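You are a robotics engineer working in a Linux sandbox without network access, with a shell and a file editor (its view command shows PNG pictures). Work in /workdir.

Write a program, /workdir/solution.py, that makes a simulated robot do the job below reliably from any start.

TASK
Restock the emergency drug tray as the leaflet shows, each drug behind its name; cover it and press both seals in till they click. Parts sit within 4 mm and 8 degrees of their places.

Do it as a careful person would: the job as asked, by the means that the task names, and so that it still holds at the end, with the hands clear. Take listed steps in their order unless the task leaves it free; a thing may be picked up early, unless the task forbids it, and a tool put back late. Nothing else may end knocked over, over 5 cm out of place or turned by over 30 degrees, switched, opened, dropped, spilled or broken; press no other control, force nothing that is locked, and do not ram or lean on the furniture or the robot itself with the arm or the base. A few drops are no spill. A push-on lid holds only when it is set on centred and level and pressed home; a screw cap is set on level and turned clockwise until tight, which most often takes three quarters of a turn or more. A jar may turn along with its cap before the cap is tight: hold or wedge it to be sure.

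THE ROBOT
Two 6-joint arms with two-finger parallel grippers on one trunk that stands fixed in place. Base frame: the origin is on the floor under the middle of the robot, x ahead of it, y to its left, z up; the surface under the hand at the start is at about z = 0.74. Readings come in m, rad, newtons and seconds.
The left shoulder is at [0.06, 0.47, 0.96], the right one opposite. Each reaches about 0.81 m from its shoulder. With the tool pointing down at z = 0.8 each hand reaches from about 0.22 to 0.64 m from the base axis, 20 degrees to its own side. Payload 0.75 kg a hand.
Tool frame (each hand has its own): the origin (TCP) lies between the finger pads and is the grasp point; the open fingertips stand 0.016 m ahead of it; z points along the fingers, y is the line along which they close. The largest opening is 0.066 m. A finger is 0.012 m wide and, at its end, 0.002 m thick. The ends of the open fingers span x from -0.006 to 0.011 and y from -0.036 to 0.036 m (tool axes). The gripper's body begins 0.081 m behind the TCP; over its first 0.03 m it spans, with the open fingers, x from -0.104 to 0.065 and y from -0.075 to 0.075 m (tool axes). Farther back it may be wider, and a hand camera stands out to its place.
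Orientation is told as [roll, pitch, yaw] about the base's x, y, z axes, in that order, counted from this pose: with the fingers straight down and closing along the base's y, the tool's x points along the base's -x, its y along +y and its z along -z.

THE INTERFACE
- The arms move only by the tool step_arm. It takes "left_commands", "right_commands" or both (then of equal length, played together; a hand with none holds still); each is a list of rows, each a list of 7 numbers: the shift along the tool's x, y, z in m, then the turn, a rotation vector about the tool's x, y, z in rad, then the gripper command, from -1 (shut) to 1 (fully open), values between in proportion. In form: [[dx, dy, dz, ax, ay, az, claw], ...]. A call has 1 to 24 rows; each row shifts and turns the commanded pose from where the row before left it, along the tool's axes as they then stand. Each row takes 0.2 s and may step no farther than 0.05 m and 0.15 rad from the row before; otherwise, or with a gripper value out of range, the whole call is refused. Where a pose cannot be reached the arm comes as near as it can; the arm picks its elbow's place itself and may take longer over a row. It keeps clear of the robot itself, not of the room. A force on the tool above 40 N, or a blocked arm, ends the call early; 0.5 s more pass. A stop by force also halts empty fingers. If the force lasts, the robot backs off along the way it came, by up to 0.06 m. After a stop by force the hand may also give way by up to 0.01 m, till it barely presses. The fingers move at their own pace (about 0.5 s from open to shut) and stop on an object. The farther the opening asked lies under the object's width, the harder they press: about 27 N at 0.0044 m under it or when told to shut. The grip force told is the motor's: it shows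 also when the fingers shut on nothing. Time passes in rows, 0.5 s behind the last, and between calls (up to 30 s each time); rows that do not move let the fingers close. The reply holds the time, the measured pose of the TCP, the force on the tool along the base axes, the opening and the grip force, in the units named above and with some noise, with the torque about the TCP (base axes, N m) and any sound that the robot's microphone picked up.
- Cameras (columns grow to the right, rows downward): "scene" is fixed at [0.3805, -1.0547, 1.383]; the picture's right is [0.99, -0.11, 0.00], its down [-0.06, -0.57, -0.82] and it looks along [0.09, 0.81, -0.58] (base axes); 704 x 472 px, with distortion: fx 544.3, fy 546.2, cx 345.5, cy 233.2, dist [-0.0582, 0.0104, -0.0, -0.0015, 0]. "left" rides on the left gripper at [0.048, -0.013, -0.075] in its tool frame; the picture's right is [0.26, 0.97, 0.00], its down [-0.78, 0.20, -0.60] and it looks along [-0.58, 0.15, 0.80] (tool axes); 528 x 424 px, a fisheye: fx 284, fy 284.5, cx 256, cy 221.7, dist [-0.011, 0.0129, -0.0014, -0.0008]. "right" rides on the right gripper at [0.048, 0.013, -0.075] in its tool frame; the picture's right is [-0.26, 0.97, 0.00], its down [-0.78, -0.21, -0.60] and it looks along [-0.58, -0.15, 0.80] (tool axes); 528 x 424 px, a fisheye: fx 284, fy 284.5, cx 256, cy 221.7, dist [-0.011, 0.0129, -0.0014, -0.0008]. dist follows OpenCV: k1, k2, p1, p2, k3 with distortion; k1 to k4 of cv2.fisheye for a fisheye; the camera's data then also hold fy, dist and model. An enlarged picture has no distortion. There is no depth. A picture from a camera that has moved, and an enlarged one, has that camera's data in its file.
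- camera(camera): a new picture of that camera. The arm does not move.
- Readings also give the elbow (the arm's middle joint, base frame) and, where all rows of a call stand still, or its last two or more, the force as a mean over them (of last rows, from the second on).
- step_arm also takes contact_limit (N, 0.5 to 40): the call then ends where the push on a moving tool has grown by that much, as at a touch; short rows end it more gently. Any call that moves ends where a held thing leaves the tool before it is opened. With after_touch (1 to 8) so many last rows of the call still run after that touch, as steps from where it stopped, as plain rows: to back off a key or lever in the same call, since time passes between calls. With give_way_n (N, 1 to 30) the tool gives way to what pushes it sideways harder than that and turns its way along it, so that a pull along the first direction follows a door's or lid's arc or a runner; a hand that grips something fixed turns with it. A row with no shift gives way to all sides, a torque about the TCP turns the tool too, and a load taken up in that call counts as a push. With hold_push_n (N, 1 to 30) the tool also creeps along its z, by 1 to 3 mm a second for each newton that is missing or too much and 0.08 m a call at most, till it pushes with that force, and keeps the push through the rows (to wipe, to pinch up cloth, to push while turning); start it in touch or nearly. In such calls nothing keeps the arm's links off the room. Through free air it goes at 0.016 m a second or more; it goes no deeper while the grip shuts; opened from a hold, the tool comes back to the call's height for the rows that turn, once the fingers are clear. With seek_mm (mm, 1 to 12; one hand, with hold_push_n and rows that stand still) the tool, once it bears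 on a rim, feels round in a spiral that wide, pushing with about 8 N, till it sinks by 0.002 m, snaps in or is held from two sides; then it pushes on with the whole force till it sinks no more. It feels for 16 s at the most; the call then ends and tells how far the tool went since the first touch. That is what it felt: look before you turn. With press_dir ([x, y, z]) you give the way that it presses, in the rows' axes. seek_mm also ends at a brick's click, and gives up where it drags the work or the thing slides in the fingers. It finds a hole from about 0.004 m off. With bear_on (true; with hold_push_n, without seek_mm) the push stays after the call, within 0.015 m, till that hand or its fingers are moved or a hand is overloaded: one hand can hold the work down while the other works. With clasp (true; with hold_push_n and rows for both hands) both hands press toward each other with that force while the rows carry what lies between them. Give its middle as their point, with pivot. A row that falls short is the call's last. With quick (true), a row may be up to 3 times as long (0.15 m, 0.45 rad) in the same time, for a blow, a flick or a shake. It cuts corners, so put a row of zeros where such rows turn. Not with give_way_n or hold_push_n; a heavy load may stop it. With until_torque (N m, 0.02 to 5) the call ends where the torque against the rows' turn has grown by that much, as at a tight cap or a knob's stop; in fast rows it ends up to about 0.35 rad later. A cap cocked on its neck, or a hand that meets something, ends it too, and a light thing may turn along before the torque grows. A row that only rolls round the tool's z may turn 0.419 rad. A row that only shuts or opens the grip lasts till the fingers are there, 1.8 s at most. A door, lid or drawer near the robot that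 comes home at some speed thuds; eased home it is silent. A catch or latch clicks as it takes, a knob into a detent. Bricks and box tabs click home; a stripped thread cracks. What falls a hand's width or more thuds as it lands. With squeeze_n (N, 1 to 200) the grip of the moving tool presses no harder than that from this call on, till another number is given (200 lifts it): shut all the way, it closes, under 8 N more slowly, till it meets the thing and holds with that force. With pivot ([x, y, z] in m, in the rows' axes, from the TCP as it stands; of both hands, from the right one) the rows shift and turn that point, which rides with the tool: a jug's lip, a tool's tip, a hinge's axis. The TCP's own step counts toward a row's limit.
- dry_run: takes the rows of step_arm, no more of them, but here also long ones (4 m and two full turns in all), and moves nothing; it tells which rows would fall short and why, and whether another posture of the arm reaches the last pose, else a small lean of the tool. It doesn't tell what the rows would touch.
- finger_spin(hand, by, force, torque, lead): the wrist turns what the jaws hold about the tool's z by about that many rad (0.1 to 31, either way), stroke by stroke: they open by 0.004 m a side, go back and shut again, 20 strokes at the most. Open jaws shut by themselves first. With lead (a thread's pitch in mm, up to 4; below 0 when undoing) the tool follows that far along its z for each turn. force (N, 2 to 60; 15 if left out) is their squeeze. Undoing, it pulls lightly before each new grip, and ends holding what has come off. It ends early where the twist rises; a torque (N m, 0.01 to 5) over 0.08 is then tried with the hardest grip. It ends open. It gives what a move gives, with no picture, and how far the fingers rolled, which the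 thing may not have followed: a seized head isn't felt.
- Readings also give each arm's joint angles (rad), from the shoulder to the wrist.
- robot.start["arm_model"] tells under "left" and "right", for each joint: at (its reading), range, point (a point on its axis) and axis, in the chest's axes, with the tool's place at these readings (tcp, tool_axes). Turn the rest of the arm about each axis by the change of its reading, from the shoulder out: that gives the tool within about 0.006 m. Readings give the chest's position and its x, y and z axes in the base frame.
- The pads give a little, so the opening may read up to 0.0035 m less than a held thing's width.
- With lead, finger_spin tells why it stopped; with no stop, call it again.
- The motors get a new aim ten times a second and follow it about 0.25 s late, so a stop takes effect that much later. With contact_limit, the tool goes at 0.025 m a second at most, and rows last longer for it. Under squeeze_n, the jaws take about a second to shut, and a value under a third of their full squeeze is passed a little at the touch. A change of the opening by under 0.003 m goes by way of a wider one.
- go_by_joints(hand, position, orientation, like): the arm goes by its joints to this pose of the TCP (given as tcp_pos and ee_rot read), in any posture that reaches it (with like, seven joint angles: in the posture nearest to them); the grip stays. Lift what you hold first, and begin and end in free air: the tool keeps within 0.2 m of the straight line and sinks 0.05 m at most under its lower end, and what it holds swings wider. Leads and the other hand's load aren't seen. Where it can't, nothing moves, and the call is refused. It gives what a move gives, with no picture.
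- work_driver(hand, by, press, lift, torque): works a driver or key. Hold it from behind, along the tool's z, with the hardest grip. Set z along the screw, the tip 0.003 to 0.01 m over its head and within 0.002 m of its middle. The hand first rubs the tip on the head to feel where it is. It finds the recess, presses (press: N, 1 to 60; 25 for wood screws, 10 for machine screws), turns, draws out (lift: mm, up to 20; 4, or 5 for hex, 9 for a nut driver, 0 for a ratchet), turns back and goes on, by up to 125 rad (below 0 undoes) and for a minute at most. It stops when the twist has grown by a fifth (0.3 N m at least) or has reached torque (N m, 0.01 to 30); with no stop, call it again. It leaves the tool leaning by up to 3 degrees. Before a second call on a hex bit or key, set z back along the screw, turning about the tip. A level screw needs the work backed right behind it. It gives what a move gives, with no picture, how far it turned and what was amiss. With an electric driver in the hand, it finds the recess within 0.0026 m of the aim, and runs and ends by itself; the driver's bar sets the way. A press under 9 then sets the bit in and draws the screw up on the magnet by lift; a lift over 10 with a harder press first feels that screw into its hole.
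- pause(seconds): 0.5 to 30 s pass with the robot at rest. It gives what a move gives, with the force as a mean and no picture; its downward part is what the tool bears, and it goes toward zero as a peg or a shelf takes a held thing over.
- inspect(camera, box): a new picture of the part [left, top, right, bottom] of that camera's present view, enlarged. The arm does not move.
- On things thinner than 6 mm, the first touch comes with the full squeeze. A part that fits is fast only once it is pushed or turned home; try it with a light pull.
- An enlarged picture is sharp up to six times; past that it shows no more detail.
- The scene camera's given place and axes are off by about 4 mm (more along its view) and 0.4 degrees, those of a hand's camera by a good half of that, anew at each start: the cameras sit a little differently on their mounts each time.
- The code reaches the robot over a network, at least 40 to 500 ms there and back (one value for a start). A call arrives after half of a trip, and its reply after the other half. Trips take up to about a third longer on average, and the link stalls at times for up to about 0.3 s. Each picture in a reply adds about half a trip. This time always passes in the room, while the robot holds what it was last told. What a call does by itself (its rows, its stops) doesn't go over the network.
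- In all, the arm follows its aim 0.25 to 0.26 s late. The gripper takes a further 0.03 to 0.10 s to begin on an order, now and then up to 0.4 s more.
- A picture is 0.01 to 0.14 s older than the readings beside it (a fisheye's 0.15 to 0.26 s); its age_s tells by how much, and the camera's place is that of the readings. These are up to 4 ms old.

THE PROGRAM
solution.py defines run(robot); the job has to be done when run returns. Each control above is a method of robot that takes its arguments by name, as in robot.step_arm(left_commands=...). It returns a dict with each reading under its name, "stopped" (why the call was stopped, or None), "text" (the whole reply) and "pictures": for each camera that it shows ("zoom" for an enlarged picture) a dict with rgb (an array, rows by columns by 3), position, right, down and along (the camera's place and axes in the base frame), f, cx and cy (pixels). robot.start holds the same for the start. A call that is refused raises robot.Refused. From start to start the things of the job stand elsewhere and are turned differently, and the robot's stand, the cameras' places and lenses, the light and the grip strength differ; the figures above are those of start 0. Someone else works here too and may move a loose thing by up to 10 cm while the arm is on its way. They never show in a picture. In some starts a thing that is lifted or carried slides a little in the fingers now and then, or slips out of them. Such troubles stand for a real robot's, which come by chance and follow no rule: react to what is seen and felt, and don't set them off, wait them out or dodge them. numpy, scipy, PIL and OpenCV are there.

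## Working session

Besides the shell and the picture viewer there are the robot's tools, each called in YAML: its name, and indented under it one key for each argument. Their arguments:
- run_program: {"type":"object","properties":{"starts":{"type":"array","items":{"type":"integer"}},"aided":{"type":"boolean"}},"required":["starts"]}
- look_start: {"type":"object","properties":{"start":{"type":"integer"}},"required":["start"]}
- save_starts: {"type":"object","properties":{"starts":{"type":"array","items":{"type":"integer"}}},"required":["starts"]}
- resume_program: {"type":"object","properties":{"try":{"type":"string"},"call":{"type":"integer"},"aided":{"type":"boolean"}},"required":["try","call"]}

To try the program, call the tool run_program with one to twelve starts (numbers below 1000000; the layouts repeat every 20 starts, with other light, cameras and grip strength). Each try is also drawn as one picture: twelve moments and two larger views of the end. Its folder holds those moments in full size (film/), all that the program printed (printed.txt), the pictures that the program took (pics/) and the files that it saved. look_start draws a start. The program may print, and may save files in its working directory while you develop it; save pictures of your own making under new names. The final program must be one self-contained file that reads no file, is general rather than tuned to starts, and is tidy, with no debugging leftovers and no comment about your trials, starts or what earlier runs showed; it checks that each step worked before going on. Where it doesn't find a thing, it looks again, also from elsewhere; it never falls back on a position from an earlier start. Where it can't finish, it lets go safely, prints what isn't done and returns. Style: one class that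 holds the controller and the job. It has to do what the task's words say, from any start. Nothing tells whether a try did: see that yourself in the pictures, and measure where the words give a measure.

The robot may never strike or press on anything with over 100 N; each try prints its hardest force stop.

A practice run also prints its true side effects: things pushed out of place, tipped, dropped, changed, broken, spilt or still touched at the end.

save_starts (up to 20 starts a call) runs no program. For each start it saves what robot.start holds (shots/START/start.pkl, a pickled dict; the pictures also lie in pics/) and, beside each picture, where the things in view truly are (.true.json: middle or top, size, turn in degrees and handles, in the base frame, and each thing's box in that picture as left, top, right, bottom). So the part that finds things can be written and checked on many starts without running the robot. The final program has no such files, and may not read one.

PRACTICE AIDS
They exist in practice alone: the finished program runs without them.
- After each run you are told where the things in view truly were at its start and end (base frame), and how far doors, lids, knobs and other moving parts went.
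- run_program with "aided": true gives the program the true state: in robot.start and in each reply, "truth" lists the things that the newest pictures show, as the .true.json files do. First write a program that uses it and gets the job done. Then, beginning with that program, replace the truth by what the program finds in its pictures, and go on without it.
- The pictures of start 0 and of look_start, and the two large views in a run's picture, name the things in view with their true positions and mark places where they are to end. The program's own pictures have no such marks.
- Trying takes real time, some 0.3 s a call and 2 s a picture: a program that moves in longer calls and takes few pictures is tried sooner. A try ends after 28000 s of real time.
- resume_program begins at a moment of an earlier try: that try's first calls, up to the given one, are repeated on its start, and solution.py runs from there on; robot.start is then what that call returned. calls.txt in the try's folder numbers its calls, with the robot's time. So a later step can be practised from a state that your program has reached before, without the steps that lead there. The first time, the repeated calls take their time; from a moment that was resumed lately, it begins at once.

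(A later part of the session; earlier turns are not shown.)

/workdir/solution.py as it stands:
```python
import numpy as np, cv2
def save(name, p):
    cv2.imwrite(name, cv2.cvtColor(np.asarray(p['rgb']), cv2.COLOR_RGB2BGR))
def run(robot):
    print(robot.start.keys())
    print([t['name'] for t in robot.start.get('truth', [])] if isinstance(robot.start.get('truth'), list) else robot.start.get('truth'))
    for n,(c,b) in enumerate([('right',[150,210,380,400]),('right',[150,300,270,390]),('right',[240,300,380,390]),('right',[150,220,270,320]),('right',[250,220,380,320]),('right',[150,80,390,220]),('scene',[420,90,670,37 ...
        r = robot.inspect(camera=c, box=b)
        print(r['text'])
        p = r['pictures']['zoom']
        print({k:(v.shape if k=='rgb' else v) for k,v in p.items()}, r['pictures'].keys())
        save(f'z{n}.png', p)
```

```bash
cd /workdir; ls -R runs/002_start0 | head -80; head -c 1500 runs/002_start0/printed.txt; cat runs/002_start0/calls.txt; ls
```

```text
runs/002_start0:
calls.txt
film
film.png
pics
printed.txt
solution.py
z0.png
z1.png
z2.png
z3.png
z4.png
z5.png
z6.png
z7.png
z8.png
z9.png

runs/002_start0/film:
00_0s.png
01_0s.png
02_0s.png
03_0s.png
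04_0s.png
05_0s.png
06_2s.png
07_2s.png
08_2s.png
09_2s.png
10_2s.png
11_2s.png

runs/002_start0/pics:
000_left.json
000_left.png
000_right.json
000_right.png
000_scene.json
000_scene.png
001_zoom.json
001_zoom.png
002_zoom.json
002_zoom.png
003_zoom.json
003_zoom.png
004_zoom.json
004_zoom.png
005_zoom.json
005_zoom.png
006_zoom.json
006_zoom.png
007_zoom.json
007_zoom.png
008_zoom.json
008_zoom.png
009_zoom.json
009_zoom.png
010_zoom.json
010_zoom.png
dict_keys(['stopped', 'text', 't', 'left_tcp_pos', 'left_ee_rot', 'left_contact_force', 'left_wrist_torque', 'left_opening', 'left_finger_force', 'left_joint angles', 'left_elbow', 'right_tcp_pos', 'right_ee_rot', 'right_contact_force', 'right_wrist_torque', 'right_opening', 'right_finger_force', 'right_joint angles', 'right_elbow', 'chest position', 'chest axes', 'truth', 'pictures', 'arm_model'])
['emergency drug tray', 'adrenaline vial', 'adrenaline vial', 'adrenaline vial', 'atropine vial', 'atropine vial', 'atropine vial', 'naloxone vial', 'naloxone vial', 'amiodarone vial', 'amiodarone vial', 'lidocaine vial', 'lidocaine vial', 'glucose vial', 'calcium carton', 'glucose vial']
1.84 times; it has an f, cx and cy of its own
{'position': array([ 0.3092, -0.2038,  1.1357]), 'right': array([ 0.2492,  0.9684, -0.0131]), 'down': array([ 0.7855, -0.1942,  0.5875]), 'along': array([ 0.5664, -0.1567, -0.809 ]), 'f': 523.5, 'cx': 240.1, 'cy': 68.9, 'age_s': 0.185, 'rgb': (528, 528, 3)} dict_keys(['zoom'])
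3.67 times; it has an f, cx and cy of its own
{'position': array([ 0.3093, -0.2037,  1.1357]), 'right': array([ 0.2492,  0.9684, -0.0125]), 'down': array([ 0.7852, -0.1945,  0.5879]), 'along': array([ 0.5669, -0.1563, -0.8088]), 'f': 1041.8, 'cx': 469.1, 'cy': -255.4, 'age_s': 0.182, 'rgb': (528, 528, 3)} dict_keys(['zoom'])
3.08 times; it has an f, cx and cy of its own
{'position': array([ 0.3093, -0.2037,  1.1357]), 'right': array([ 0.2492,  0.9684, -0.0124]), 'down': array([ 01 0.1 s inspect
2 0.4 s inspect
3 0.6 s inspect
4 0.7 s inspect
5 0.8 s inspect
6 0.9 s inspect
7 1.1 s inspect
8 1.2 s inspect
9 1.3 s inspect
10 1.5 s inspect
pics
runs
shots
solution.py
start0
w
```

```bash
cd /workdir/runs/002_start0; python3 -c "
import cv2,numpy as np
ims=[cv2.imread(f'z{i}.png') for i in range(10)]
r=lambda i:cv2.rotate(i,cv2.ROTATE_180)
cv2.imwrite('../../w/a.png',np.vstack([np.hstack([r(ims[2]),r(ims[1])]),np.hstack([r(ims[4]),r(ims[3])])]))
cv2.imwrite('../../w/b.png',np.vstack([np.hstack([ims[6],ims[7]]),np.hstack([ims[8],ims[9]])]))
"
```

```text
(no output)
```

View /workdir/w/a.png

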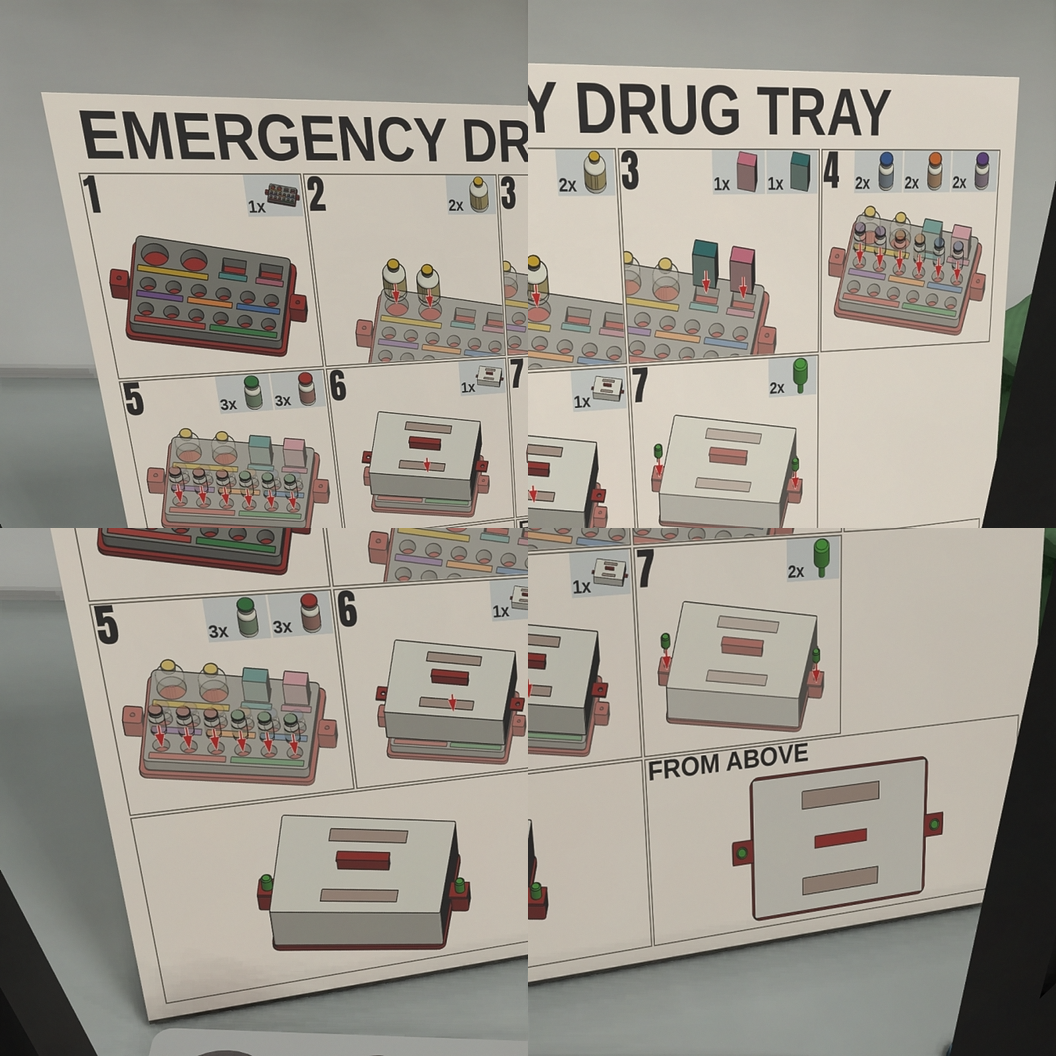

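View /workdir/w/b.png

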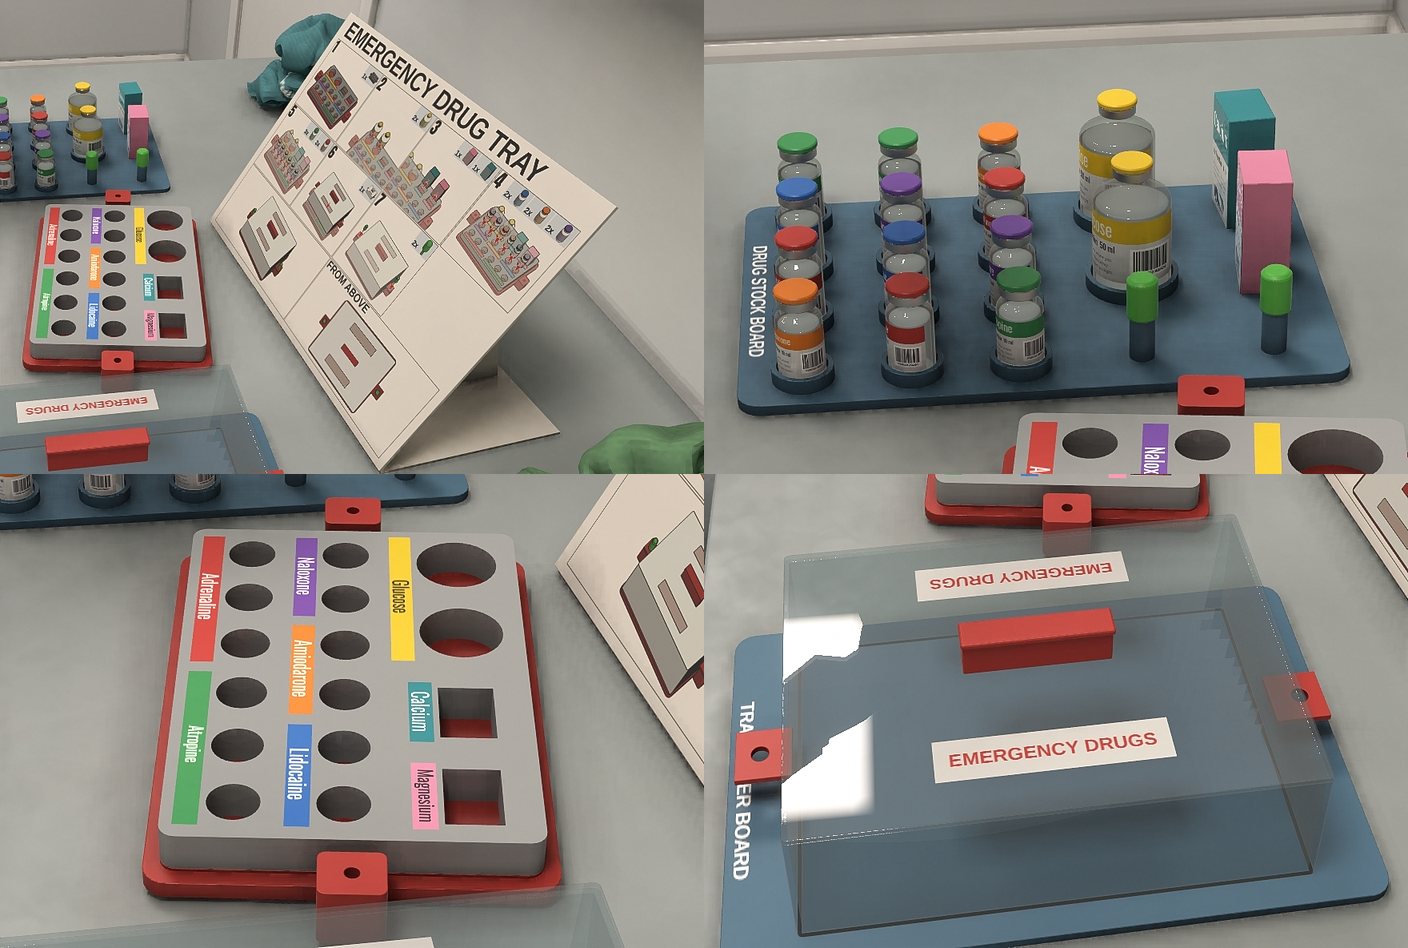

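```bash
cd /workdir; cat > w/base.py <<'EOF'
import time, pickle
import numpy as np, cv2
from scipy.spatial.transform import Rotation as Rot
R0 = np.diag([-1.0, 1.0, -1.0])
SH = {'left': np.array([0.06, 0.47, 0.96]), 'right': np.array([0.06, -0.47, 0.96])}
def rot_of(rpy): return Rot.from_euler('xyz', rpy).as_matrix() @ R0
def rpy_of(R): return Rot.from_matrix(R @ R0.T).as_euler('xyz')
def aim(yaw, tilt): return Rot.from_euler('z', yaw).as_matrix() @ Rot.from_euler('y', -tilt).as_matrix() @ R0
class Dev:
    def __init__(s, robot):
        s.robot = robot; s.last = robot.start; s.log = []; s.n = 0
        s.cmd = {h: s.pose(h) for h in SH}; s.claw = {h: 1.0 for h in SH}
        s.rec('start', robot.start)
    def pose(s, h): return np.array(s.last[h+'_tcp_pos']), rot_of(s.last[h+'_ee_rot'])
    def rec(s, tag, r, **kw):
        if 'left_tcp_pos' in r: s.last = r
        d = {k: v for k, v in r.items() if k != 'pictures'}
        d.update(tag=tag, cmd={h: (p.copy(), R.copy()) for h, (p, R) in s.cmd.items()}, **kw)
        s.log.append(d)
    def rows(s, h, p, R, step=0.04, turn=0.12, hold=0, claw=None):
        p0, Ra = s.cmd[h]
        rv = Rot.from_matrix(Ra.T @ R).as_rotvec()
        n = int(max(1, np.ceil(np.linalg.norm(p-p0)/step), np.ceil(np.linalg.norm(rv)/turn)))
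        if claw is not None: s.claw[h] = claw
        out = []
        for i in range(n):
            Ri = Ra @ Rot.from_rotvec(rv*i/n).as_matrix()
            out.append([*map(float, Ri.T @ (p-p0)/n), *map(float, rv/n), s.claw[h]])
        out += [[0.]*6+[s.claw[h]]]*hold
        s.cmd[h] = (np.array(p, float), R)
        return out
    def go(s, h, p, R=None, tag='', step=0.04, turn=0.12, hold=0, claw=None, **kw):
        if R is None: R = s.cmd[h][1]
        rows = s.rows(h, np.array(p, float), R, step, turn, hold, claw)
        while rows:
            t = time.time()
            r = s.robot.step_arm(**{h+'_commands': rows[:24]}, **kw); rows = rows[24:]
            s.rec(tag, r, hand=h)
            q, Q = s.pose(h)
            print(tag, h, 't', r['t'], 'at', q.round(4), 'err mm', ((q-p)*1000).round(1), 'deg', np.degrees(Rot.from_matrix(Q @ R.T).as_rotvec()).round(2), 'F', r[h+'_contact_force'], 'op', r[h+'_opening'], r[h+'_finger_force'], r['stopped'], list(r['pictures'].keys()), 'wall %.2f' % (time.time()-t))
        return r
    def shot(s, cam, box=None, name=None):
        t = time.time()
        r = s.robot.camera(camera=cam) if box is None else s.robot.inspect(camera=cam, box=[int(b) for b in box])
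        p = dict(r['pictures'][cam if box is None else 'zoom'])
        p['reading'] = {k: v for k, v in s.last.items() if k not in ('pictures', 'arm_model')}
        p['cam'] = cam; p['box'] = box; p['truth'] = r.get('truth')
        s.n += 1
        name = name or f'p{s.n:03d}'
        pickle.dump(p, open(name+'.pkl', 'wb'))
        cv2.imwrite(name+'.png', cv2.cvtColor(np.asarray(p['rgb']), cv2.COLOR_RGB2BGR))
        print('shot', name, cam, box, 'wall %.2f' % (time.time()-t))
        return p
    def done(s): pickle.dump(s.log, open('log.pkl', 'wb'))
EOF
cat w/base.py > solution.py; cat >> solution.py <<'EOF'
def run(robot):
    d = Dev(robot); h='right'
    try:
        r = d.go(h, d.cmd[h][0], tag='zero'); print(r['text']); print(type(r['pictures']), [type(v) for v in r['pictures'].values()])
        r = d.go(h, d.cmd[h][0], tag='zero')
        R = aim(0.5, 0.4)
        p = np.array([0.48,-0.25,0.90])
        r = d.go(h, p, R, tag='go'); print(r['text'])
        r = d.go(h, p, R, tag='zero')
        r = d.go(h, p, R, tag='zero', hold=4)
        r = robot.camera(camera='right'); print(r.keys(), r['text'])
        r = robot.pause(seconds=0.5); print(r.keys(), r['text'])
        for ax in range(3):
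            for k in range(6):
                p = p.copy(); p[ax] += 0.001
                d.go(h, p, R, tag=f'+{ax}')
            for k in range(6):
                p = p.copy(); p[ax] -= 0.001
                d.go(h, p, R, tag=f'-{ax}')
        d.shot(h); d.shot(h, [100,50,400,350])
        print(robot.dry_run(right_commands=[[0,0,0.3,0,0,0,1]])['text'])
    finally: d.done()
EOF
```

```text
(no output)
```

run_program:
  starts: [0]

```text
start 0: the program ran to its end; ended at 35 s after 46 calls; force stops 0; side effects: none; picture: runs/003_start0/film.png
truly, at the start (base frame, m): emergency drug tray middle [0.503, -0.254, 0.757], turned -98.0 degrees; adrenaline vial middle [0.383, -0.026, 0.772], turned -115.0 degrees; adrenaline vial middle [0.328, 0.028, 0.772], turned -78.0 degrees; adrenaline vial middle [0.438, 0.082, 0.772], turned -91.0 degrees; atropine vial middle [0.383, 0.136, 0.772], turned -104.0 degrees; atropine vial middle [0.438, -0.026, 0.772], turned -67.0 degrees; atropine vial middle [0.328, 0.136, 0.772], turned -80.0 degrees; naloxone vial middle [0.383, 0.082, 0.772], turned -93.0 degrees; naloxone vial middle [0.438, 0.028, 0.772], turned -106.0 degrees; amiodarone vial middle [0.328, -0.026, 0.772], turned -69.0 degrees; amiodarone vial middle [0.438, 0.136, 0.772], turned -82.0 degrees; lidocaine vial middle [0.328, 0.082, 0.772], turned -95.0 degrees; lidocaine vial middle [0.383, 0.028, 0.772], turned -108.0 degrees; glucose vial middle [0.503, 0.127, 0.782], turned -98.0 degrees; calcium carton middle [0.573, 0.125, 0.779], turned -85.0 degrees; glucose vial middle [0.503, 0.052, 0.782], turned -78.0 degrees
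truly, at the end (base frame, m): emergency drug tray middle [0.503, -0.254, 0.757], turned -98.0 degrees; adrenaline vial middle [0.383, -0.026, 0.772], turned -115.0 degrees; adrenaline vial middle [0.328, 0.028, 0.772], turned -78.0 degrees; adrenaline vial middle [0.438, 0.082, 0.772], turned -91.0 degrees; atropine vial middle [0.383, 0.136, 0.772], turned -104.0 degrees; atropine vial middle [0.438, -0.026, 0.772], turned -67.0 degrees; atropine vial middle [0.328, 0.136, 0.772], turned -80.0 degrees; naloxone vial middle [0.383, 0.082, 0.772], turned -93.0 degrees; naloxone vial middle [0.438, 0.028, 0.772], turned -106.0 degrees; amiodarone vial middle [0.328, -0.026, 0.772], turned -69.0 degrees; amiodarone vial middle [0.438, 0.136, 0.772], turned -82.0 degrees; lidocaine vial middle [0.328, 0.082, 0.772], turned -95.0 degrees; lidocaine vial middle [0.383, 0.028, 0.772], turned -108.0 degrees; glucose vial middle [0.503, 0.127, 0.782], turned -98.0 degrees; calcium carton middle [0.573, 0.125, 0.779], turned -85.0 degrees; glucose vial middle [0.503, 0.052, 0.782], turned -78.0 degrees
rr mm [-1.6 -0.3 -2.4] deg [-0.06  0.55 -0.26] F [0.7, -0.8, -2.5] op 0.0661 0.1 None [] wall 0.76
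-1 right t 23.4 at [ 0.4784 -0.2463  0.8976] err mm [-1.6  0.7 -2.4] deg [-0.06  0.55 -0.26] F [2.7, 2.3, -1.1] op 0.0661 0.1 None [] wall 1.31
-1 right t 24.2 at [ 0.4783 -0.2461  0.8976] err mm [-1.7  1.9 -2.4] deg [-0.06  0.55 -0.08] F [0.8, 1.5, 0.0] op 0.0661 0.0 None [] wall 0.95
-1 right t 24.9 at [ 0.4783 -0.2462  0.8977] err mm [-1.7  2.8 -2.3] deg [-0.11  0.53  0.01] F [2.4, 2.5, -0.4] op 0.0661 0.1 None [] wall 0.94
-1 right t 25.7 at [ 0.479  -0.247   0.8975] err mm [-1.   3.  -2.5] deg [-0.15  0.5  -0.01] F [5.2, 3.3, -0.5] op 0.0661 0.0 None [] wall 0.95
+2 right t 26.5 at [ 0.479  -0.2471  0.8975] err mm [-1.   2.9 -3.5] deg [-0.15  0.5  -0.01] F [1.8, 2.0, -0.8] op 0.0661 0.3 None [] wall 0.68
+2 right t 27.2 at [ 0.4788 -0.2473  0.8974] err mm [-1.2  2.7 -4.6] deg [-0.15  0.5  -0.01] F [3.7, 2.7, -1.6] op 0.0661 0.0 None [] wall 0.60
+2 right t 28.0 at [ 0.4784 -0.2475  0.8975] err mm [-1.6  2.5 -5.5] deg [-0.24  0.65 -0.01] F [3.9, 1.9, -2.3] op 0.0661 0.1 None [] wall 0.61
+2 right t 28.8 at [ 0.4779 -0.2479  0.8974] err mm [-2.1  2.1 -6.6] deg [-0.29  0.75 -0.01] F [3.1, 3.9, -2.9] op 0.0661 0.0 None [] wall 1.22
+2 right t 29.6 at [ 0.4777 -0.2484  0.8977] err mm [-2.3  1.6 -7.3] deg [-0.25  0.91  0.03] F [3.8, 3.8, -3.5] op 0.0661 0.0 None [] wall 0.83
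+2 right t 30.4 at [ 0.4769 -0.2487  0.8974] err mm [-3.1  1.3 -8.6] deg [-0.34  1.06  0.03] F [0.9, 2.3, -3.2] op 0.0661 0.1 None [] wall 0.62
-2 right t 31.1 at [ 0.4769 -0.2487  0.8976] err mm [-3.1  1.3 -7.4] deg [-0.34  1.06  0.03] F [0.9, 0.6, -3.3] op 0.0661 0.0 None [] wall 0.71
-2 right t 31.9 at [ 0.4771 -0.2486  0.8978] err mm [-2.9  1.4 -6.2] deg [-0.34  1.06  0.03] F [-0.6, 1.9, -1.8] op 0.0661 0.2 None [] wall 0.61
-2 right t 32.7 at [ 0.4778 -0.2483  0.8983] err mm [-2.2  1.7 -4.7] deg [-0.24  0.78  0.01] F [3.5, 2.0, -1.9] op 0.0661 0.1 None [] wall 0.65
-2 right t 33.4 at [ 0.4786 -0.248   0.8985] err mm [-1.4  2.  -3.5] deg [-0.16  0.63  0.01] F [4.0, 2.4, -1.8] op 0.0661 0.0 None [] wall 0.68
-2 right t 34.2 at [ 0.4786 -0.248   0.8985] err mm [-1.4  2.  -2.5] deg [-0.16  0.63  0.01] F [3.9, 2.7, 0.3] op 0.0661 0.1 None [] wall 1.12
-2 right t 35.0 at [ 0.4793 -0.2478  0.8988] err mm [-0.7  2.2 -1.2] deg [-0.01  0.45  0.03] F [1.3, 1.2, 0.2] op 0.0661 0.1 None [] wall 0.65
shot p001 right None wall 1.75
shot p002 right [100, 50, 400, 350] wall 1.80
every row is in reach
```

```bash
cd /workdir; cat runs/003_start0/printed.txt | cut -c1-260; ls runs/003_start0/pics | wc -l
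```

```text
zero right t 0.8 at [ 0.3566 -0.2166  1.06  ] err mm [0.1 0.1 0. ] deg [ 0.11  0.   -0.  ] F [0.7, 1.2, 0.5] op 0.0661 0.1 None [] wall 0.67
t: 0.8
left_tcp_pos: [0.3311, 0.1236, 1.0111]
left_ee_rot: [0.017, 0.014, -0.004]
left_contact_force: [0.6, -2.1, 0.5]
left_mean force: [0.71, -0.67, 0.88]
left_wrist_torque: [0.04, 0.03, -0.02]
left_opening: 0.066
left_finger_force: 0.0
left_joint angles: [0.908, 0.297, 0.0, 1.335, 0.0, 1.532, 0.902]
left_elbow: [0.145, 0.3572, 1.2275]
right_tcp_pos: [0.3566, -0.2166, 1.06]
right_ee_rot: [-0.009, 0.014, 0.007]
right_contact_force: [0.7, 1.2, 0.5]
right_mean force: [0.99, 0.99, 0.73]
right_wrist_torque: [-0.1, 0.08, -0.05]
right_opening: 0.0661
right_finger_force: 0.1
right_joint angles: [0.707, 0.115, 0.0, 1.428, 0.002, 1.616, 0.7]
right_elbow: [0.1329, -0.4065, 1.2514]
right joints allow a turn about the tool's z of: [2.269, -3.665]
chest position: [-0.0001, 0.0002, 0.9599]
chest axes: [[1.0, 0.0, 0.0], [0.0, 1.0, 0.0], [0.0, 0.0, 1.0]]
<class 'dict'> []
zero right t 1.6 at [ 0.3566 -0.2166  1.06  ] err mm [0.1 0.1 0. ] deg [ 0.11  0.   -0.  ] F [1.2, 2.1, 1.5] op 0.0661 0.0 None [] wall 0.65
go right t 3.6 at [ 0.479  -0.2497  0.9076] err mm [-1.   0.3  7.6] deg [ 0.38 -0.25  0.03] F [1.0, 0.5, 1.9] op 0.0661 0.1 None [] wall 1.43
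t: 3.6
left_tcp_pos: [0.331, 0.1236, 1.011]
left_ee_rot: [0.017, 0.014, -0.004]
left_contact_force: [-0.2, -0.6, 1.6]
left_wrist_torque: [0.07, 0.07, 0.02]
left_opening: 0.066
left_finger_force: 0.2
left_joint angles: [0.908, 0.297, 0.0, 1.335, 0.0, 1.531, 0.902]
left_elbow: [0.145, 0.3572, 1.2275]
right_tcp_pos: [0.479, -0.2497, 0.9076]
right_ee_rot: [0.004, -0.407, 0.499]
right_contact_force: [1.0, 0.5, 1.9]
right_wrist_torque: [-0.04, 0.1, 0.01]
right_opening: 0.0661
right_finger_force: 0.1
right_joint angles: [0.48, 0.25, 0.0, 1.826, 0.019, 0.66, -0.035]
right_elbow: [0.1787, -0.4092, 1.2373]
right joints allow a turn about the tool's z of: [2.967, -2.967]
chest position: [-0.0001, 0.0002, 0.9599]
chest axes: [[1.0, 0.0, 0.0], [0.0, 1.0, 0.0], [0.0, 0.0, 1.0]]
zero right t 4.3 at [ 0.479  -0.25    0.9072] err mm [-1.   0.   7.2] deg [ 0.28 -0.3  -0.01] F [0.3, 0.4, 2.9] op 0.0661 0.1 None [] wall 0.63
zero right t 5.9 at [ 0.4788 -0.2501  0.9066] err mm [-1.2 -0.1  6.6] deg [ 0.28 -0.3  -0.01] F [1.0, 0.5, 2.8] op 0.0661 0.0 None [] wall 1.02
dict_keys(['stopped', 'text', 'taken', 'pictures']) taken
dict_keys(['stopped', 'text', 't', 'left_tcp_pos', 'left_ee_rot', 'left_contact_force', 'left_mean force', 'left_wrist_torque', 'left_opening', 'left_finger_force', 'left_joint angles', 'left_elbow', 'right_tcp_pos', 'right_ee_rot', 'right_contact_force', 'rig
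left_tcp_pos: [0.331, 0.1236, 1.0109]
left_ee_rot: [0.017, 0.014, -0.004]
left_contact_force: [0.6, -1.3, 1.0]
left_mean force: [0.72, -0.52, 0.5]
left_wrist_torque: [0.06, 0.02, 0.03]
left_opening: 0.066
left_finger_force: 0.0
left_joint angles: [0.908, 0.297, 0.0, 1.335, 0.0, 1.531, 0.902]
left_elbow: [0.145, 0.3572, 1.2275]
right_tcp_pos: [0.4786, -0.2502, 0.9064]
right_ee_rot: [0.002, -0.405, 0.499]
right_contact_force: [0.7, -0.3, 3.2]
right_mean force: [1.03, 0.09, 2.06]
right_wrist_torque: [-0.02, 0.08, 0.06]
right_opening: 0.0661
right_finger_force: 0.1
right_joint angles: [0.48, 0.251, 0.0, 1.827, 0.017, 0.658, -0.033]
right_elbow: [0.1787, -0.4092, 1.2373]
chest position: [-0.0001, 0.0002, 0.9599]
chest axes: [[1.0, 0.0, 0.0], [0.0, 1.0, 0.0], [0.0, 0.0, 1.0]]
+0 right t 7.8 at [ 0.4785 -0.2501  0.9043] err mm [-2.5 -0.1  4.3] deg [ 0.12  0.   -0.01] F [-3.3, -2.5, 0.7] op 0.0661 0.1 None [] wall 0.75
+0 right t 8.6 at [ 0.4782 -0.2504  0.902 ] err mm [-3.8 -0.4  2. ] deg [-0.02  0.25 -0.01] F [-5.6, -1.6, 0.6] op 0.0661 0.0 None [] wall 0.61
+0 right t 9.4 at [ 0.4781 -0.2505  0.9006] err mm [-4.9 -0.5  0.6] deg [-0.1   0.4  -0.01] F [-6.9, -3.2, 1.0] op 0.0661 0.0 None [] wall 0.61
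+0 right t 10.2 at [ 0.4792 -0.25    0.9013] err mm [-4.8  0.   1.3] deg [-0.02  0.25 -0.01] F [-6.7, -2.2, 0.4] op 0.0661 0.1 None [] wall 0.62
+0 right t 10.9 at [ 0.4818 -0.2488  0.9011] err mm [-3.2  1.2  1.1] deg [-0.02  0.25 -0.01] F [-6.3, -3.8, -0.1] op 0.0661 0.1 None [] wall 0.63
+0 right t 11.7 at [ 0.4832 -0.2484  0.9009] err mm [-2.8  1.6  0.9] deg [ 0.04  0.15 -0.01] F [-7.3, -2.6, -0.8] op 0.0661 0.2 None [] wall 0.67
-0 right t 12.5 at [ 0.4835 -0.2487  0.901 ] err mm [-1.5  1.3  1. ] deg [ 0.04  0.15 -0.01] F [-4.0, -0.8, 0.1] op 0.0661 0.1 None [] wall 1.21
-0 right t 13.3 at [ 0.4836 -0.2487  0.901 ] err mm [-0.4  1.3  1. ] deg [ 0.04  0.15 -0.01] F [0.8, 0.2, 0.5] op 0.0661 0.1 None [] wall 0.64
-0 right t 14.0 at [ 0.4836 -0.2487  0.901 ] err mm [0.6 1.3 1. ] deg [ 0.04  0.15 -0.01] F [3.5, 1.2, 1.3] op 0.0661 0.0 None [] wall 0.66
-0 right t 14.9 at [ 0.4823 -0.2493  0.8993] err mm [ 0.3  0.7 -0.7] deg [ 0.02  0.4  -0.08] F [4.3, 2.8, 0.4] op 0.0661 0.2 None [] wall 0.75
-0 right t 15.7 at [ 0.4822 -0.2494  0.8991] err mm [ 1.2  0.6 -0.9] deg [-0.02  0.25 -0.13] F [4.1, 1.2, 0.4] op 0.0661 0.1 None [] wall 0.94
-0 right t 16.4 at [ 0.4805 -0.2501  0.8972] err mm [ 0.5 -0.1 -2.8] deg [-0.11  0.53 -0.11] F [4.7, 3.1, -0.5] op 0.0661 0.1 None [] wall 0.68
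+1 right t 17.2 at [ 0.4804 -0.2501  0.8972] err mm [ 0.4 -1.1 -2.8] deg [-0.11  0.53 -0.11] F [3.0, 1.8, -1.3] op 0.0661 0.1 None [] wall 0.69
+1 right t 18.0 at [ 0.4804 -0.2502  0.8972] err mm [ 0.4 -2.2 -2.8] deg [-0.06  0.55 -0.2 ] F [1.5, -0.3, -0.6] op 0.0661 0.1 None [] wall 1.44
+1 right t 18.8 at [ 0.4798 -0.2486  0.8973] err mm [-0.2 -1.6 -2.7] deg [-0.06  0.55 -0.26] F [0.6, -0.6, -1.1] op 0.0661 0.1 None [] wall 0.68
+1 right t 19.5 at [ 0.4792 -0.2478  0.8974] err mm [-0.8 -1.8 -2.6] deg [-0.06  0.55 -0.26] F [-1.4, -1.9, -0.6] op 0.0661 0.0 None [] wall 0.93
+1 right t 20.3 at [ 0.4787 -0.2475  0.8974] err mm [-1.3 -2.5 -2.6] deg [-0.06  0.55 -0.26] F [0.4, -0.5, -1.8] op 0.0661 0.1 None [] wall 0.96
+1 right t 21.1 at [ 0.4783 -0.2464  0.8975] err mm [-1.7 -2.4 -2.5] deg [-0.06  0.55 -0.26] F [-1.1, -1.2, 0.6] op 0.0661 0.1 None [] wall 0.93
-1 right t 21.9 at [ 0.4783 -0.2463  0.8975] err mm [-1.7 -1.3 -2.5] deg [-0.06  0.55 -0.26] F [0.6, -1.5, -0.6] op 0.0661 0.1 None [] wall 0.73
-1 right t 22.6 at [ 0.4784 -0.2463  0.8976] err mm [-1.6 -0.3 -2.4] deg [-0.06  0.55 -0.26] F [0.7, -0.8, -2.5] op 0.0661 0.1 None [] wall 0.76
-1 right t 23.4 at [ 0.4784 -0.2463  0.8976] err mm [-1.6  0.7 -2.4] deg [-0.06  0.55 -0.26] F [2.7, 2.3, -1.1] op 0.0661 0.1 None [] wall 1.31
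-1 right t 24.2 at [ 0.4783 -0.2461  0.8976] err mm [-1.7  1.9 -2.4] deg [-0.06  0.55 -0.08] F [0.8, 1.5, 0.0] op 0.0661 0.0 None [] wall 0.95
-1 right t 24.9 at [ 0.4783 -0.2462  0.8977] err mm [-1.7  2.8 -2.3] deg [-0.11  0.53  0.01] F [2.4, 2.5, -0.4] op 0.0661 0.1 None [] wall 0.94
-1 right t 25.7 at [ 0.479  -0.247   0.8975] err mm [-1.   3.  -2.5] deg [-0.15  0.5  -0.01] F [5.2, 3.3, -0.5] op 0.0661 0.0 None [] wall 0.95
+2 right t 26.5 at [ 0.479  -0.2471  0.8975] err mm [-1.   2.9 -3.5] deg [-0.15  0.5  -0.01] F [1.8, 2.0, -0.8] op 0.0661 0.3 None [] wall 0.68
+2 right t 27.2 at [ 0.4788 -0.2473  0.8974] err mm [-1.2  2.7 -4.6] deg [-0.15  0.5  -0.01] F [3.7, 2.7, -1.6] op 0.0661 0.0 None [] wall 0.60
+2 right t 28.0 at [ 0.4784 -0.2475  0.8975] err mm [-1.6  2.5 -5.5] deg [-0.24  0.65 -0.01] F [3.9, 1.9, -2.3] op 0.0661 0.1 None [] wall 0.61
+2 right t 28.8 at [ 0.4779 -0.2479  0.8974] err mm [-2.1  2.1 -6.6] deg [-0.29  0.75 -0.01] F [3.1, 3.9, -2.9] op 0.0661 0.0 None [] wall 1.22
+2 right t 29.6 at [ 0.4777 -0.2484  0.8977] err mm [-2.3  1.6 -7.3] deg [-0.25  0.91  0.03] F [3.8, 3.8, -3.5] op 0.0661 0.0 None [] wall 0.83
+2 right t 30.4 at [ 0.4769 -0.2487  0.8974] err mm [-3.1  1.3 -8.6] deg [-0.34  1.06  0.03] F [0.9, 2.3, -3.2] op 0.0661 0.1 None [] wall 0.62
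-2 right t 31.1 at [ 0.4769 -0.2487  0.8976] err mm [-3.1  1.3 -7.4] deg [-0.34  1.06  0.03] F [0.9, 0.6, -3.3] op 0.0661 0.0 None [] wall 0.71
-2 right t 31.9 at [ 0.4771 -0.2486  0.8978] err mm [-2.9  1.4 -6.2] deg [-0.34  1.06  0.03] F [-0.6, 1.9, -1.8] op 0.0661 0.2 None [] wall 0.61
-2 right t 32.7 at [ 0.4778 -0.2483  0.8983] err mm [-2.2  1.7 -4.7] deg [-0.24  0.78  0.01] F [3.5, 2.0, -1.9] op 0.0661 0.1 None [] wall 0.65
-2 right t 33.4 at [ 0.4786 -0.248   0.8985] err mm [-1.4  2.  -3.5] deg [-0.16  0.63  0.01] F [4.0, 2.4, -1.8] op 0.0661 0.0 None [] wall 0.68
-2 right t 34.2 at [ 0.4786 -0.248   0.8985] err mm [-1.4  2.  -2.5] deg [-0.16  0.63  0.01] F [3.9, 2.7, 0.3] op 0.0661 0.1 None [] wall 1.12
-2 right t 35.0 at [ 0.4793 -0.2478  0.8988] err mm [-0.7  2.2 -1.2] deg [-0.01  0.45  0.03] F [1.3, 1.2, 0.2] op 0.0661 0.1 None [] wall 0.65
shot p001 right None wall 1.75
shot p002 right [100, 50, 400, 350] wall 1.80
every row is in reach
12
```

```bash
cd /workdir; cat > w/kin.py <<'EOF'
import numpy as np
from scipy.spatial.transform import Rotation as Rot
J = [0,1,3,4,5,6]
class Kin:
    def __init__(s, m, chest=np.array([0,0,0.96])):
        s.at = np.array(m['at'])[J]; s.pt = np.array(m['point'])[J]+chest
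        s.ax = np.array(m['axis'])[J]; s.ax /= np.linalg.norm(s.ax,axis=1)[:,None]
        s.tcp = np.array(m['tcp'])+chest; s.R = Rot.from_matrix(np.array(m['tool_axes']).T).as_matrix()
        s.range = np.array(m['range'])[J]
    def fk(s, q, jac=False):
        R = np.eye(3); t = np.zeros(3); A=[];P=[]
        for i in range(6):
            A.append(R@s.ax[i]); P.append(R@s.pt[i]+t)
            Ri = Rot.from_rotvec(s.ax[i]*(q[i]-s.at[i])).as_matrix()
            t = t + R@(s.pt[i]-Ri@s.pt[i]); R = R@Ri
        p = R@s.tcp+t
        if jac: return p, R@s.R, np.vstack([np.cross(A, p-np.array(P)).T, np.array(A).T])
        return p, R@s.R
    def ik(s, p, R, q):
        q = np.array(q,float)
        for _ in range(50):
            a,A,Jm = s.fk(q,True)
            e = np.r_[p-a, Rot.from_matrix(R@A.T).as_rotvec()]
            if np.abs(e).max()<1e-7: break
            dq = np.linalg.solve(Jm.T@Jm+1e-6*np.eye(6), Jm.T@e)
            q += dq*min(1,0.3/np.abs(dq).max())
        return q
EOF
cat > w/an1.py <<'EOF'
import pickle,sys,numpy as np
sys.path.insert(0,'w')
from kin import *; from base import *
np.set_printoptions(linewidth=200,suppress=True,precision=1)
L=pickle.load(open(sys.argv[1]+'/log.pkl','rb'))
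K=Kin(L[0]['arm_model']['right'])
for d in L:
    q=np.array(d['right_joint angles'])[J]
    p,R=K.fk(q)
    pr,Rr=np.array(d['right_tcp_pos']),rot_of(d['right_ee_rot'])
    qc=K.ik(*d['cmd']['right'],q); qr=K.ik(pr,Rr,q)
    print(d['tag'].ljust(5),(p-pr)*1000,np.degrees(Rot.from_matrix(R@Rr.T).as_rotvec()),'q',q*1000,'cmd-q',(qc-q)*1000,'qr-q',(qr-q)*1000)
EOF
python3 w/an1.py runs/003_start0
```

```text
start [-0.4 -0.  -0.2] [-0.   0.1 -0.1] q [ 707.  115. 1428.    2. 1618.  700.] cmd-q [-0.3  0.3 -1.3 -0.8 -0.2 -1.2] qr-q [-0.3  0.3 -1.3 -0.8 -0.2 -1.2]
zero  [-0.2  0.2 -0.2] [-0. -0. -0.] q [ 707.  115. 1428.    2. 1616.  700.] cmd-q [-0.3  0.3 -1.3 -0.8  1.8 -1.2] qr-q [-1.  -0.1 -0.8  0.7  0.4 -1.9]
zero  [-0.2  0.2 -0.2] [-0. -0. -0.] q [ 707.  115. 1428.    2. 1616.  700.] cmd-q [-0.3  0.3 -1.3 -0.8  1.8 -1.2] qr-q [-1.  -0.1 -0.8  0.7  0.4 -1.9]
go    [-0.2  0.3 -0.4] [-0.   0.   0.1] q [ 480.  250. 1826.   19.  660.  -35.] cmd-q [ -0.8  16.5   0.8  -5.7 -10.9   4.3] qr-q [-0.9 -0.6 -0.3  0.3  0.4  0.6]
zero  [-0.4  0.2 -0.3] [-0.   0.1  0.1] q [ 480.  250. 1827.   17.  660.  -33.] cmd-q [ -0.8  16.5  -0.2  -3.7 -10.9   2.3] qr-q [-0.6 -0.4 -0.1 -1.2 -1.   1.7]
zero  [ 0.1  0.5 -0. ] [0.  0.  0.1] q [ 480.  251. 1827.   17.  658.  -33.] cmd-q [-0.8 15.5 -0.2 -3.7 -8.9  2.3] qr-q [-0.6 -1.1  1.7 -1.1 -1.2  1.6]
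+0    [0.2 0.4 0.4] [ 0.1 -0.1  0.1] q [ 480.  255. 1827.   17.  658.  -33.] cmd-q [-2.  14.  -4.1 -2.9 -7.5  0.7] qr-q [-0.1  0.2  0.7 -1.6  0.5  2.3]
+0    [0.2 0.6 0.3] [ 0.1 -0.1  0.1] q [ 480.  260. 1827.   17.  658.  -33.] cmd-q [-3.2 11.5 -7.9 -2.2 -6.2 -1. ] qr-q [-0.4 -0.2  1.1 -1.6  0.5  2. ]
+0    [ 0.1  0.5 -0.2] [ 0.  -0.   0.1] q [ 480.  264. 1827.   17.  658.  -33.] cmd-q [ -4.3  10.  -11.8  -1.5  -4.8  -2.6] qr-q [-0.5 -1.2  0.9 -1.6  0.7  1.9]
+0    [ 0.3 -0.3  0.1] [ 0. -0. -0.] q [ 478.  264. 1824.   17.  658.  -33.] cmd-q [ -3.5  12.6 -12.7  -0.8  -3.5  -4.2] qr-q [ 1.3 -0.1  0.4 -1.4  0.   1.6]
+0    [ 0.2 -0.2  0.1] [ 0.1 -0.1 -0. ] q [ 478.  272. 1813.   17.  660.  -33.] cmd-q [-4.6  7.1 -5.6 -0.1 -4.1 -5.8] qr-q [ 1.   0.4 -0.7 -1.2  1.7  1.2]
+0    [0.5 0.2 0.7] [ 0.1 -0.1 -0. ] q [ 478.  276. 1806.   17.  661.  -33.] cmd-q [-5.7  5.6 -2.5  0.6 -3.7 -7.3] qr-q [ 0.2 -0.   2.2 -0.7 -0.7  0.1]
-0    [0.2 0.5 0.6] [ 0.  -0.1  0.1] q [ 478.  276. 1806.   17.  661.  -35.] cmd-q [-4.6  3.1  1.4 -0.1 -5.1 -3.8] qr-q [-0.8  0.2  1.5 -0.1 -0.2  0.7]
-0    [ 0.6 -0.3  0.6] [ 0.  -0.1 -0. ] q [ 476.  276. 1806.   17.  661.  -35.] cmd-q [-1.5  0.6  5.3 -0.8 -6.5 -2.2] qr-q [ 1.1  0.5  1.1  0.  -0.1  0.5]
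-0    [ 0.6 -0.3  0.6] [ 0.  -0.1 -0. ] q [ 476.  276. 1806.   17.  661.  -35.] cmd-q [-0.3 -2.   9.2 -1.5 -7.8 -0.6] qr-q [ 1.1  0.5  1.1  0.  -0.1  0.5]
-0    [ 0.3 -0.5  0.3] [-0.  -0.1 -0.1] q [ 476.  276. 1812.   17.  660.  -33.] cmd-q [ 0.8 -4.5  7.1 -2.2 -8.2 -1. ] qr-q [ 0.7  0.7 -0.   2.2 -0.2 -1.8]
-0    [ 0.4 -0.4  0.3] [ 0.  0. -0.] q [ 476.  276. 1813.   17.  658.  -33.] cmd-q [ 2.  -7.   9.9 -2.9 -7.5  0.7] qr-q [ 1.6 -0.1  1.7 -1.5 -2.1  1.9]
-0    [ 0.7 -0.5  0.2] [ 0.  -0.1 -0.1] q [ 476.  276. 1820.   17.  654.  -33.] cmd-q [ 3.2 -9.5  6.8 -3.7 -4.9  2.3] qr-q [ 1.5 -0.2  0.6  0.   1.   0.6]
+1    [ 0.8 -0.5  0.2] [ 0.1 -0.1 -0.2] q [ 476.  276. 1820.   17.  654.  -31.] cmd-q [ 5.4 -8.2  4.8 -5.1 -4.2  3.5] qr-q [ 1.6 -0.5  1.  -0.   0.9 -1.2]
+1    [0.4 0.4 0.2] [-0.  -0.1  0. ] q [ 478.  276. 1820.   16.  654.  -30.] cmd-q [ 5.6 -6.9  2.8 -5.5 -3.5  5.7] qr-q [-0.7 -0.6  1.2  1.6  0.8 -1.2]
+1    [0.3 0.  0.1] [-0.  -0.1 -0.1] q [ 482.  276. 1820.   12.  654.  -21.] cmd-q [ 3.8 -5.6  0.7 -3.  -2.9 -0.1] qr-q [-0.3 -0.2  0.2  2.2  1.3 -2.4]
+1    [ 0.4  0.3 -0. ] [-0.  -0.1 -0. ] q [ 485.  276. 1820.   10.  654.  -17.] cmd-q [ 3.1 -4.3 -1.3 -2.4 -2.2 -0.9] qr-q [-0.8 -0.8  0.8  2.6  1.4 -2.9]
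+1    [ 0.6 -0.3 -0.2] [-0.1 -0.  -0.1] q [ 485.  276. 1820.    9.  656.  -16.] cmd-q [ 5.3 -2.9 -3.3 -2.8 -3.5  1.3] qr-q [ 0.5 -1.7  2.1  2.8 -1.1 -2.2]
+1    [ 0.2  0.  -0.3] [-0.1  0.  -0.1] q [ 489.  276. 1820.    7.  656.  -10.] cmd-q [ 3.5 -1.6 -5.4 -2.3 -2.8 -1.5] qr-q [-0.6 -1.4  1.3  3.  -0.6 -4. ]
-1    [ 0.2 -0.1 -0.3] [-0.1  0.  -0.1] q [ 489.  276. 1820.    7.  656.  -10.] cmd-q [ 1.3 -2.9 -3.3 -0.8 -3.5 -4.7] qr-q [-0.4 -1.2  1.1  2.9 -0.5 -3.7]
-1    [ 0.1 -0.1 -0.4] [-0.1  0.  -0.1] q [ 489.  276. 1820.    7.  656.  -10.] cmd-q [-0.9 -4.3 -1.3  0.6 -4.2 -7.9] qr-q [-0.5 -1.2  0.5  3.  -0.1 -3.9]
-1    [ 0.1 -0.1 -0.4] [-0.1 -0.   0. ] q [ 489.  276. 1820.    7.  656.  -12.] cmd-q [-3.2 -5.6  0.7  2.  -4.9 -9.1] qr-q [-0.5 -1.2  0.5  3.  -0.1 -1.9]
-1    [ 0.1  0.1 -0.4] [-0.1  0.   0. ] q [ 489.  276. 1820.   10.  656.  -17.] cmd-q [-5.4 -6.9  2.8  0.5 -5.5 -7.3] qr-q [-0.5 -1.1  0.5  1.8 -0.  -1.1]
-1    [ 0.1  0.2 -0.5] [-0.1  0.   0. ] q [ 489.  276. 1820.   10.  656.  -19.] cmd-q [-7.6 -8.2  4.8  1.9 -6.2 -8.5] qr-q [-0.6 -1.4  0.6  1.5  0.2 -0.8]
-1    [ 0.1 -0.5 -0.3] [-0.  0. -0.] q [ 485.  276. 1820.   12.  656.  -23.] cmd-q [-5.8 -9.5  6.8  1.3 -6.9 -7.7] qr-q [ 1.3 -0.4 -0.2 -0.8 -0.   1.5]
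+2    [ 0.3 -0.3  0.7] [ 0.  -0.1  0. ] q [ 485.  274. 1820.   12.  656.  -24.] cmd-q [-5.8 -9.2  5.4  1.3 -3.9 -6.6] qr-q [ 1.   1.5 -0.  -0.7 -0.1  2.2]
+2    [ 0.5 -0.1  0.8] [ 0.  -0.1  0. ] q [ 485.  274. 1820.   12.  656.  -24.] cmd-q [ -5.8 -10.8   4.    1.2  -0.9  -6.6] qr-q [ 0.8  0.9  1.3 -0.6 -0.8  1.9]
+2    [ 0.2 -0.3  0.4] [ 0. -0.  0.] q [ 485.  274. 1820.   12.  660.  -24.] cmd-q [ -5.8 -12.4   2.7   1.2  -1.9  -6.5] qr-q [ 0.9  0.6  0.4 -0.7 -0.7  2.1]
+2    [0.5 0.  0.4] [ 0.  -0.1  0. ] q [ 485.  274. 1820.   12.  661.  -24.] cmd-q [ -5.8 -14.    1.3   1.1   0.1  -6.4] qr-q [ 0.6 -0.2  1.4 -0.6  0.1  1.7]
+2    [0.4 0.7 0.9] [ 0.1 -0.2 -0.1] q [ 485.  272. 1820.   14.  663.  -24.] cmd-q [ -5.8 -13.6  -0.1  -0.9   1.1  -6.4] qr-q [-1.3  1.   1.   1.7  1.4 -3.4]
+2    [0.4 0.5 0.8] [ 0.  -0.1 -0.1] q [ 485.  272. 1820.   14.  668.  -24.] cmd-q [ -5.8 -15.2  -1.5  -1.   -0.9  -6.3] qr-q [-1.   0.3  2.4  1.4 -1.2 -2.9]
-2    [0.4 0.5 0.6] [ 0.  -0.1 -0.1] q [ 485.  272. 1820.   14.  668.  -24.] cmd-q [ -5.8 -13.6  -0.1  -0.9  -3.9  -6.4] qr-q [-1.  -0.1  2.1  1.4 -0.6 -2.9]
-2    [0.2 0.4 0.4] [ 0.  -0.1 -0.1] q [ 485.  272. 1820.   14.  668.  -24.] cmd-q [ -5.8 -12.    1.3  -0.9  -6.9  -6.4] qr-q [-1.   0.2  0.9  1.4  0.3 -2.9]
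-2    [ 0.4 -0.5  0.1] [ 0.   0.1 -0.2] q [ 483.  272. 1820.   14.  665.  -24.] cmd-q [ -3.8 -10.4   2.7  -0.8  -6.9  -6.5] qr-q [ 1.3 -0.4  1.4 -0.2 -1.6 -1.3]
-2    [ 0.3 -0.4  0.2] [ 0. -0. -0.] q [ 483.  272. 1820.   14.  661.  -26.] cmd-q [-3.8 -8.8  4.  -0.8 -5.9 -4.6] qr-q [ 1.   0.4  0.2  0.1 -0.2  0.2]
-2    [ 0.4 -0.3  0.3] [ 0.  -0.1 -0. ] q [ 483.  272. 1820.   14.  660.  -26.] cmd-q [-3.8 -7.2  5.4 -0.7 -7.9 -4.6] qr-q [1.  0.4 0.2 0.1 0.8 0.2]
-2    [ 0.4 -0.2  0.3] [-0.  -0.1 -0.1] q [ 483.  272. 1820.   14.  656.  -26.] cmd-q [-3.8 -5.5  6.8 -0.7 -6.9 -4.7] qr-q [ 0.1  0.4  0.3  2.4  0.8 -2.6]
```

```bash
cd /workdir; python3 -c "
import cv2,numpy as np
a=cv2.imread('runs/003_start0/p001.png');b=cv2.imread('runs/003_start0/p002.png')
cv2.imwrite('w/a.png',np.hstack([cv2.copyMakeBorder(a,0,104,0,0,0),b]))"
```

```text
(no output)
```

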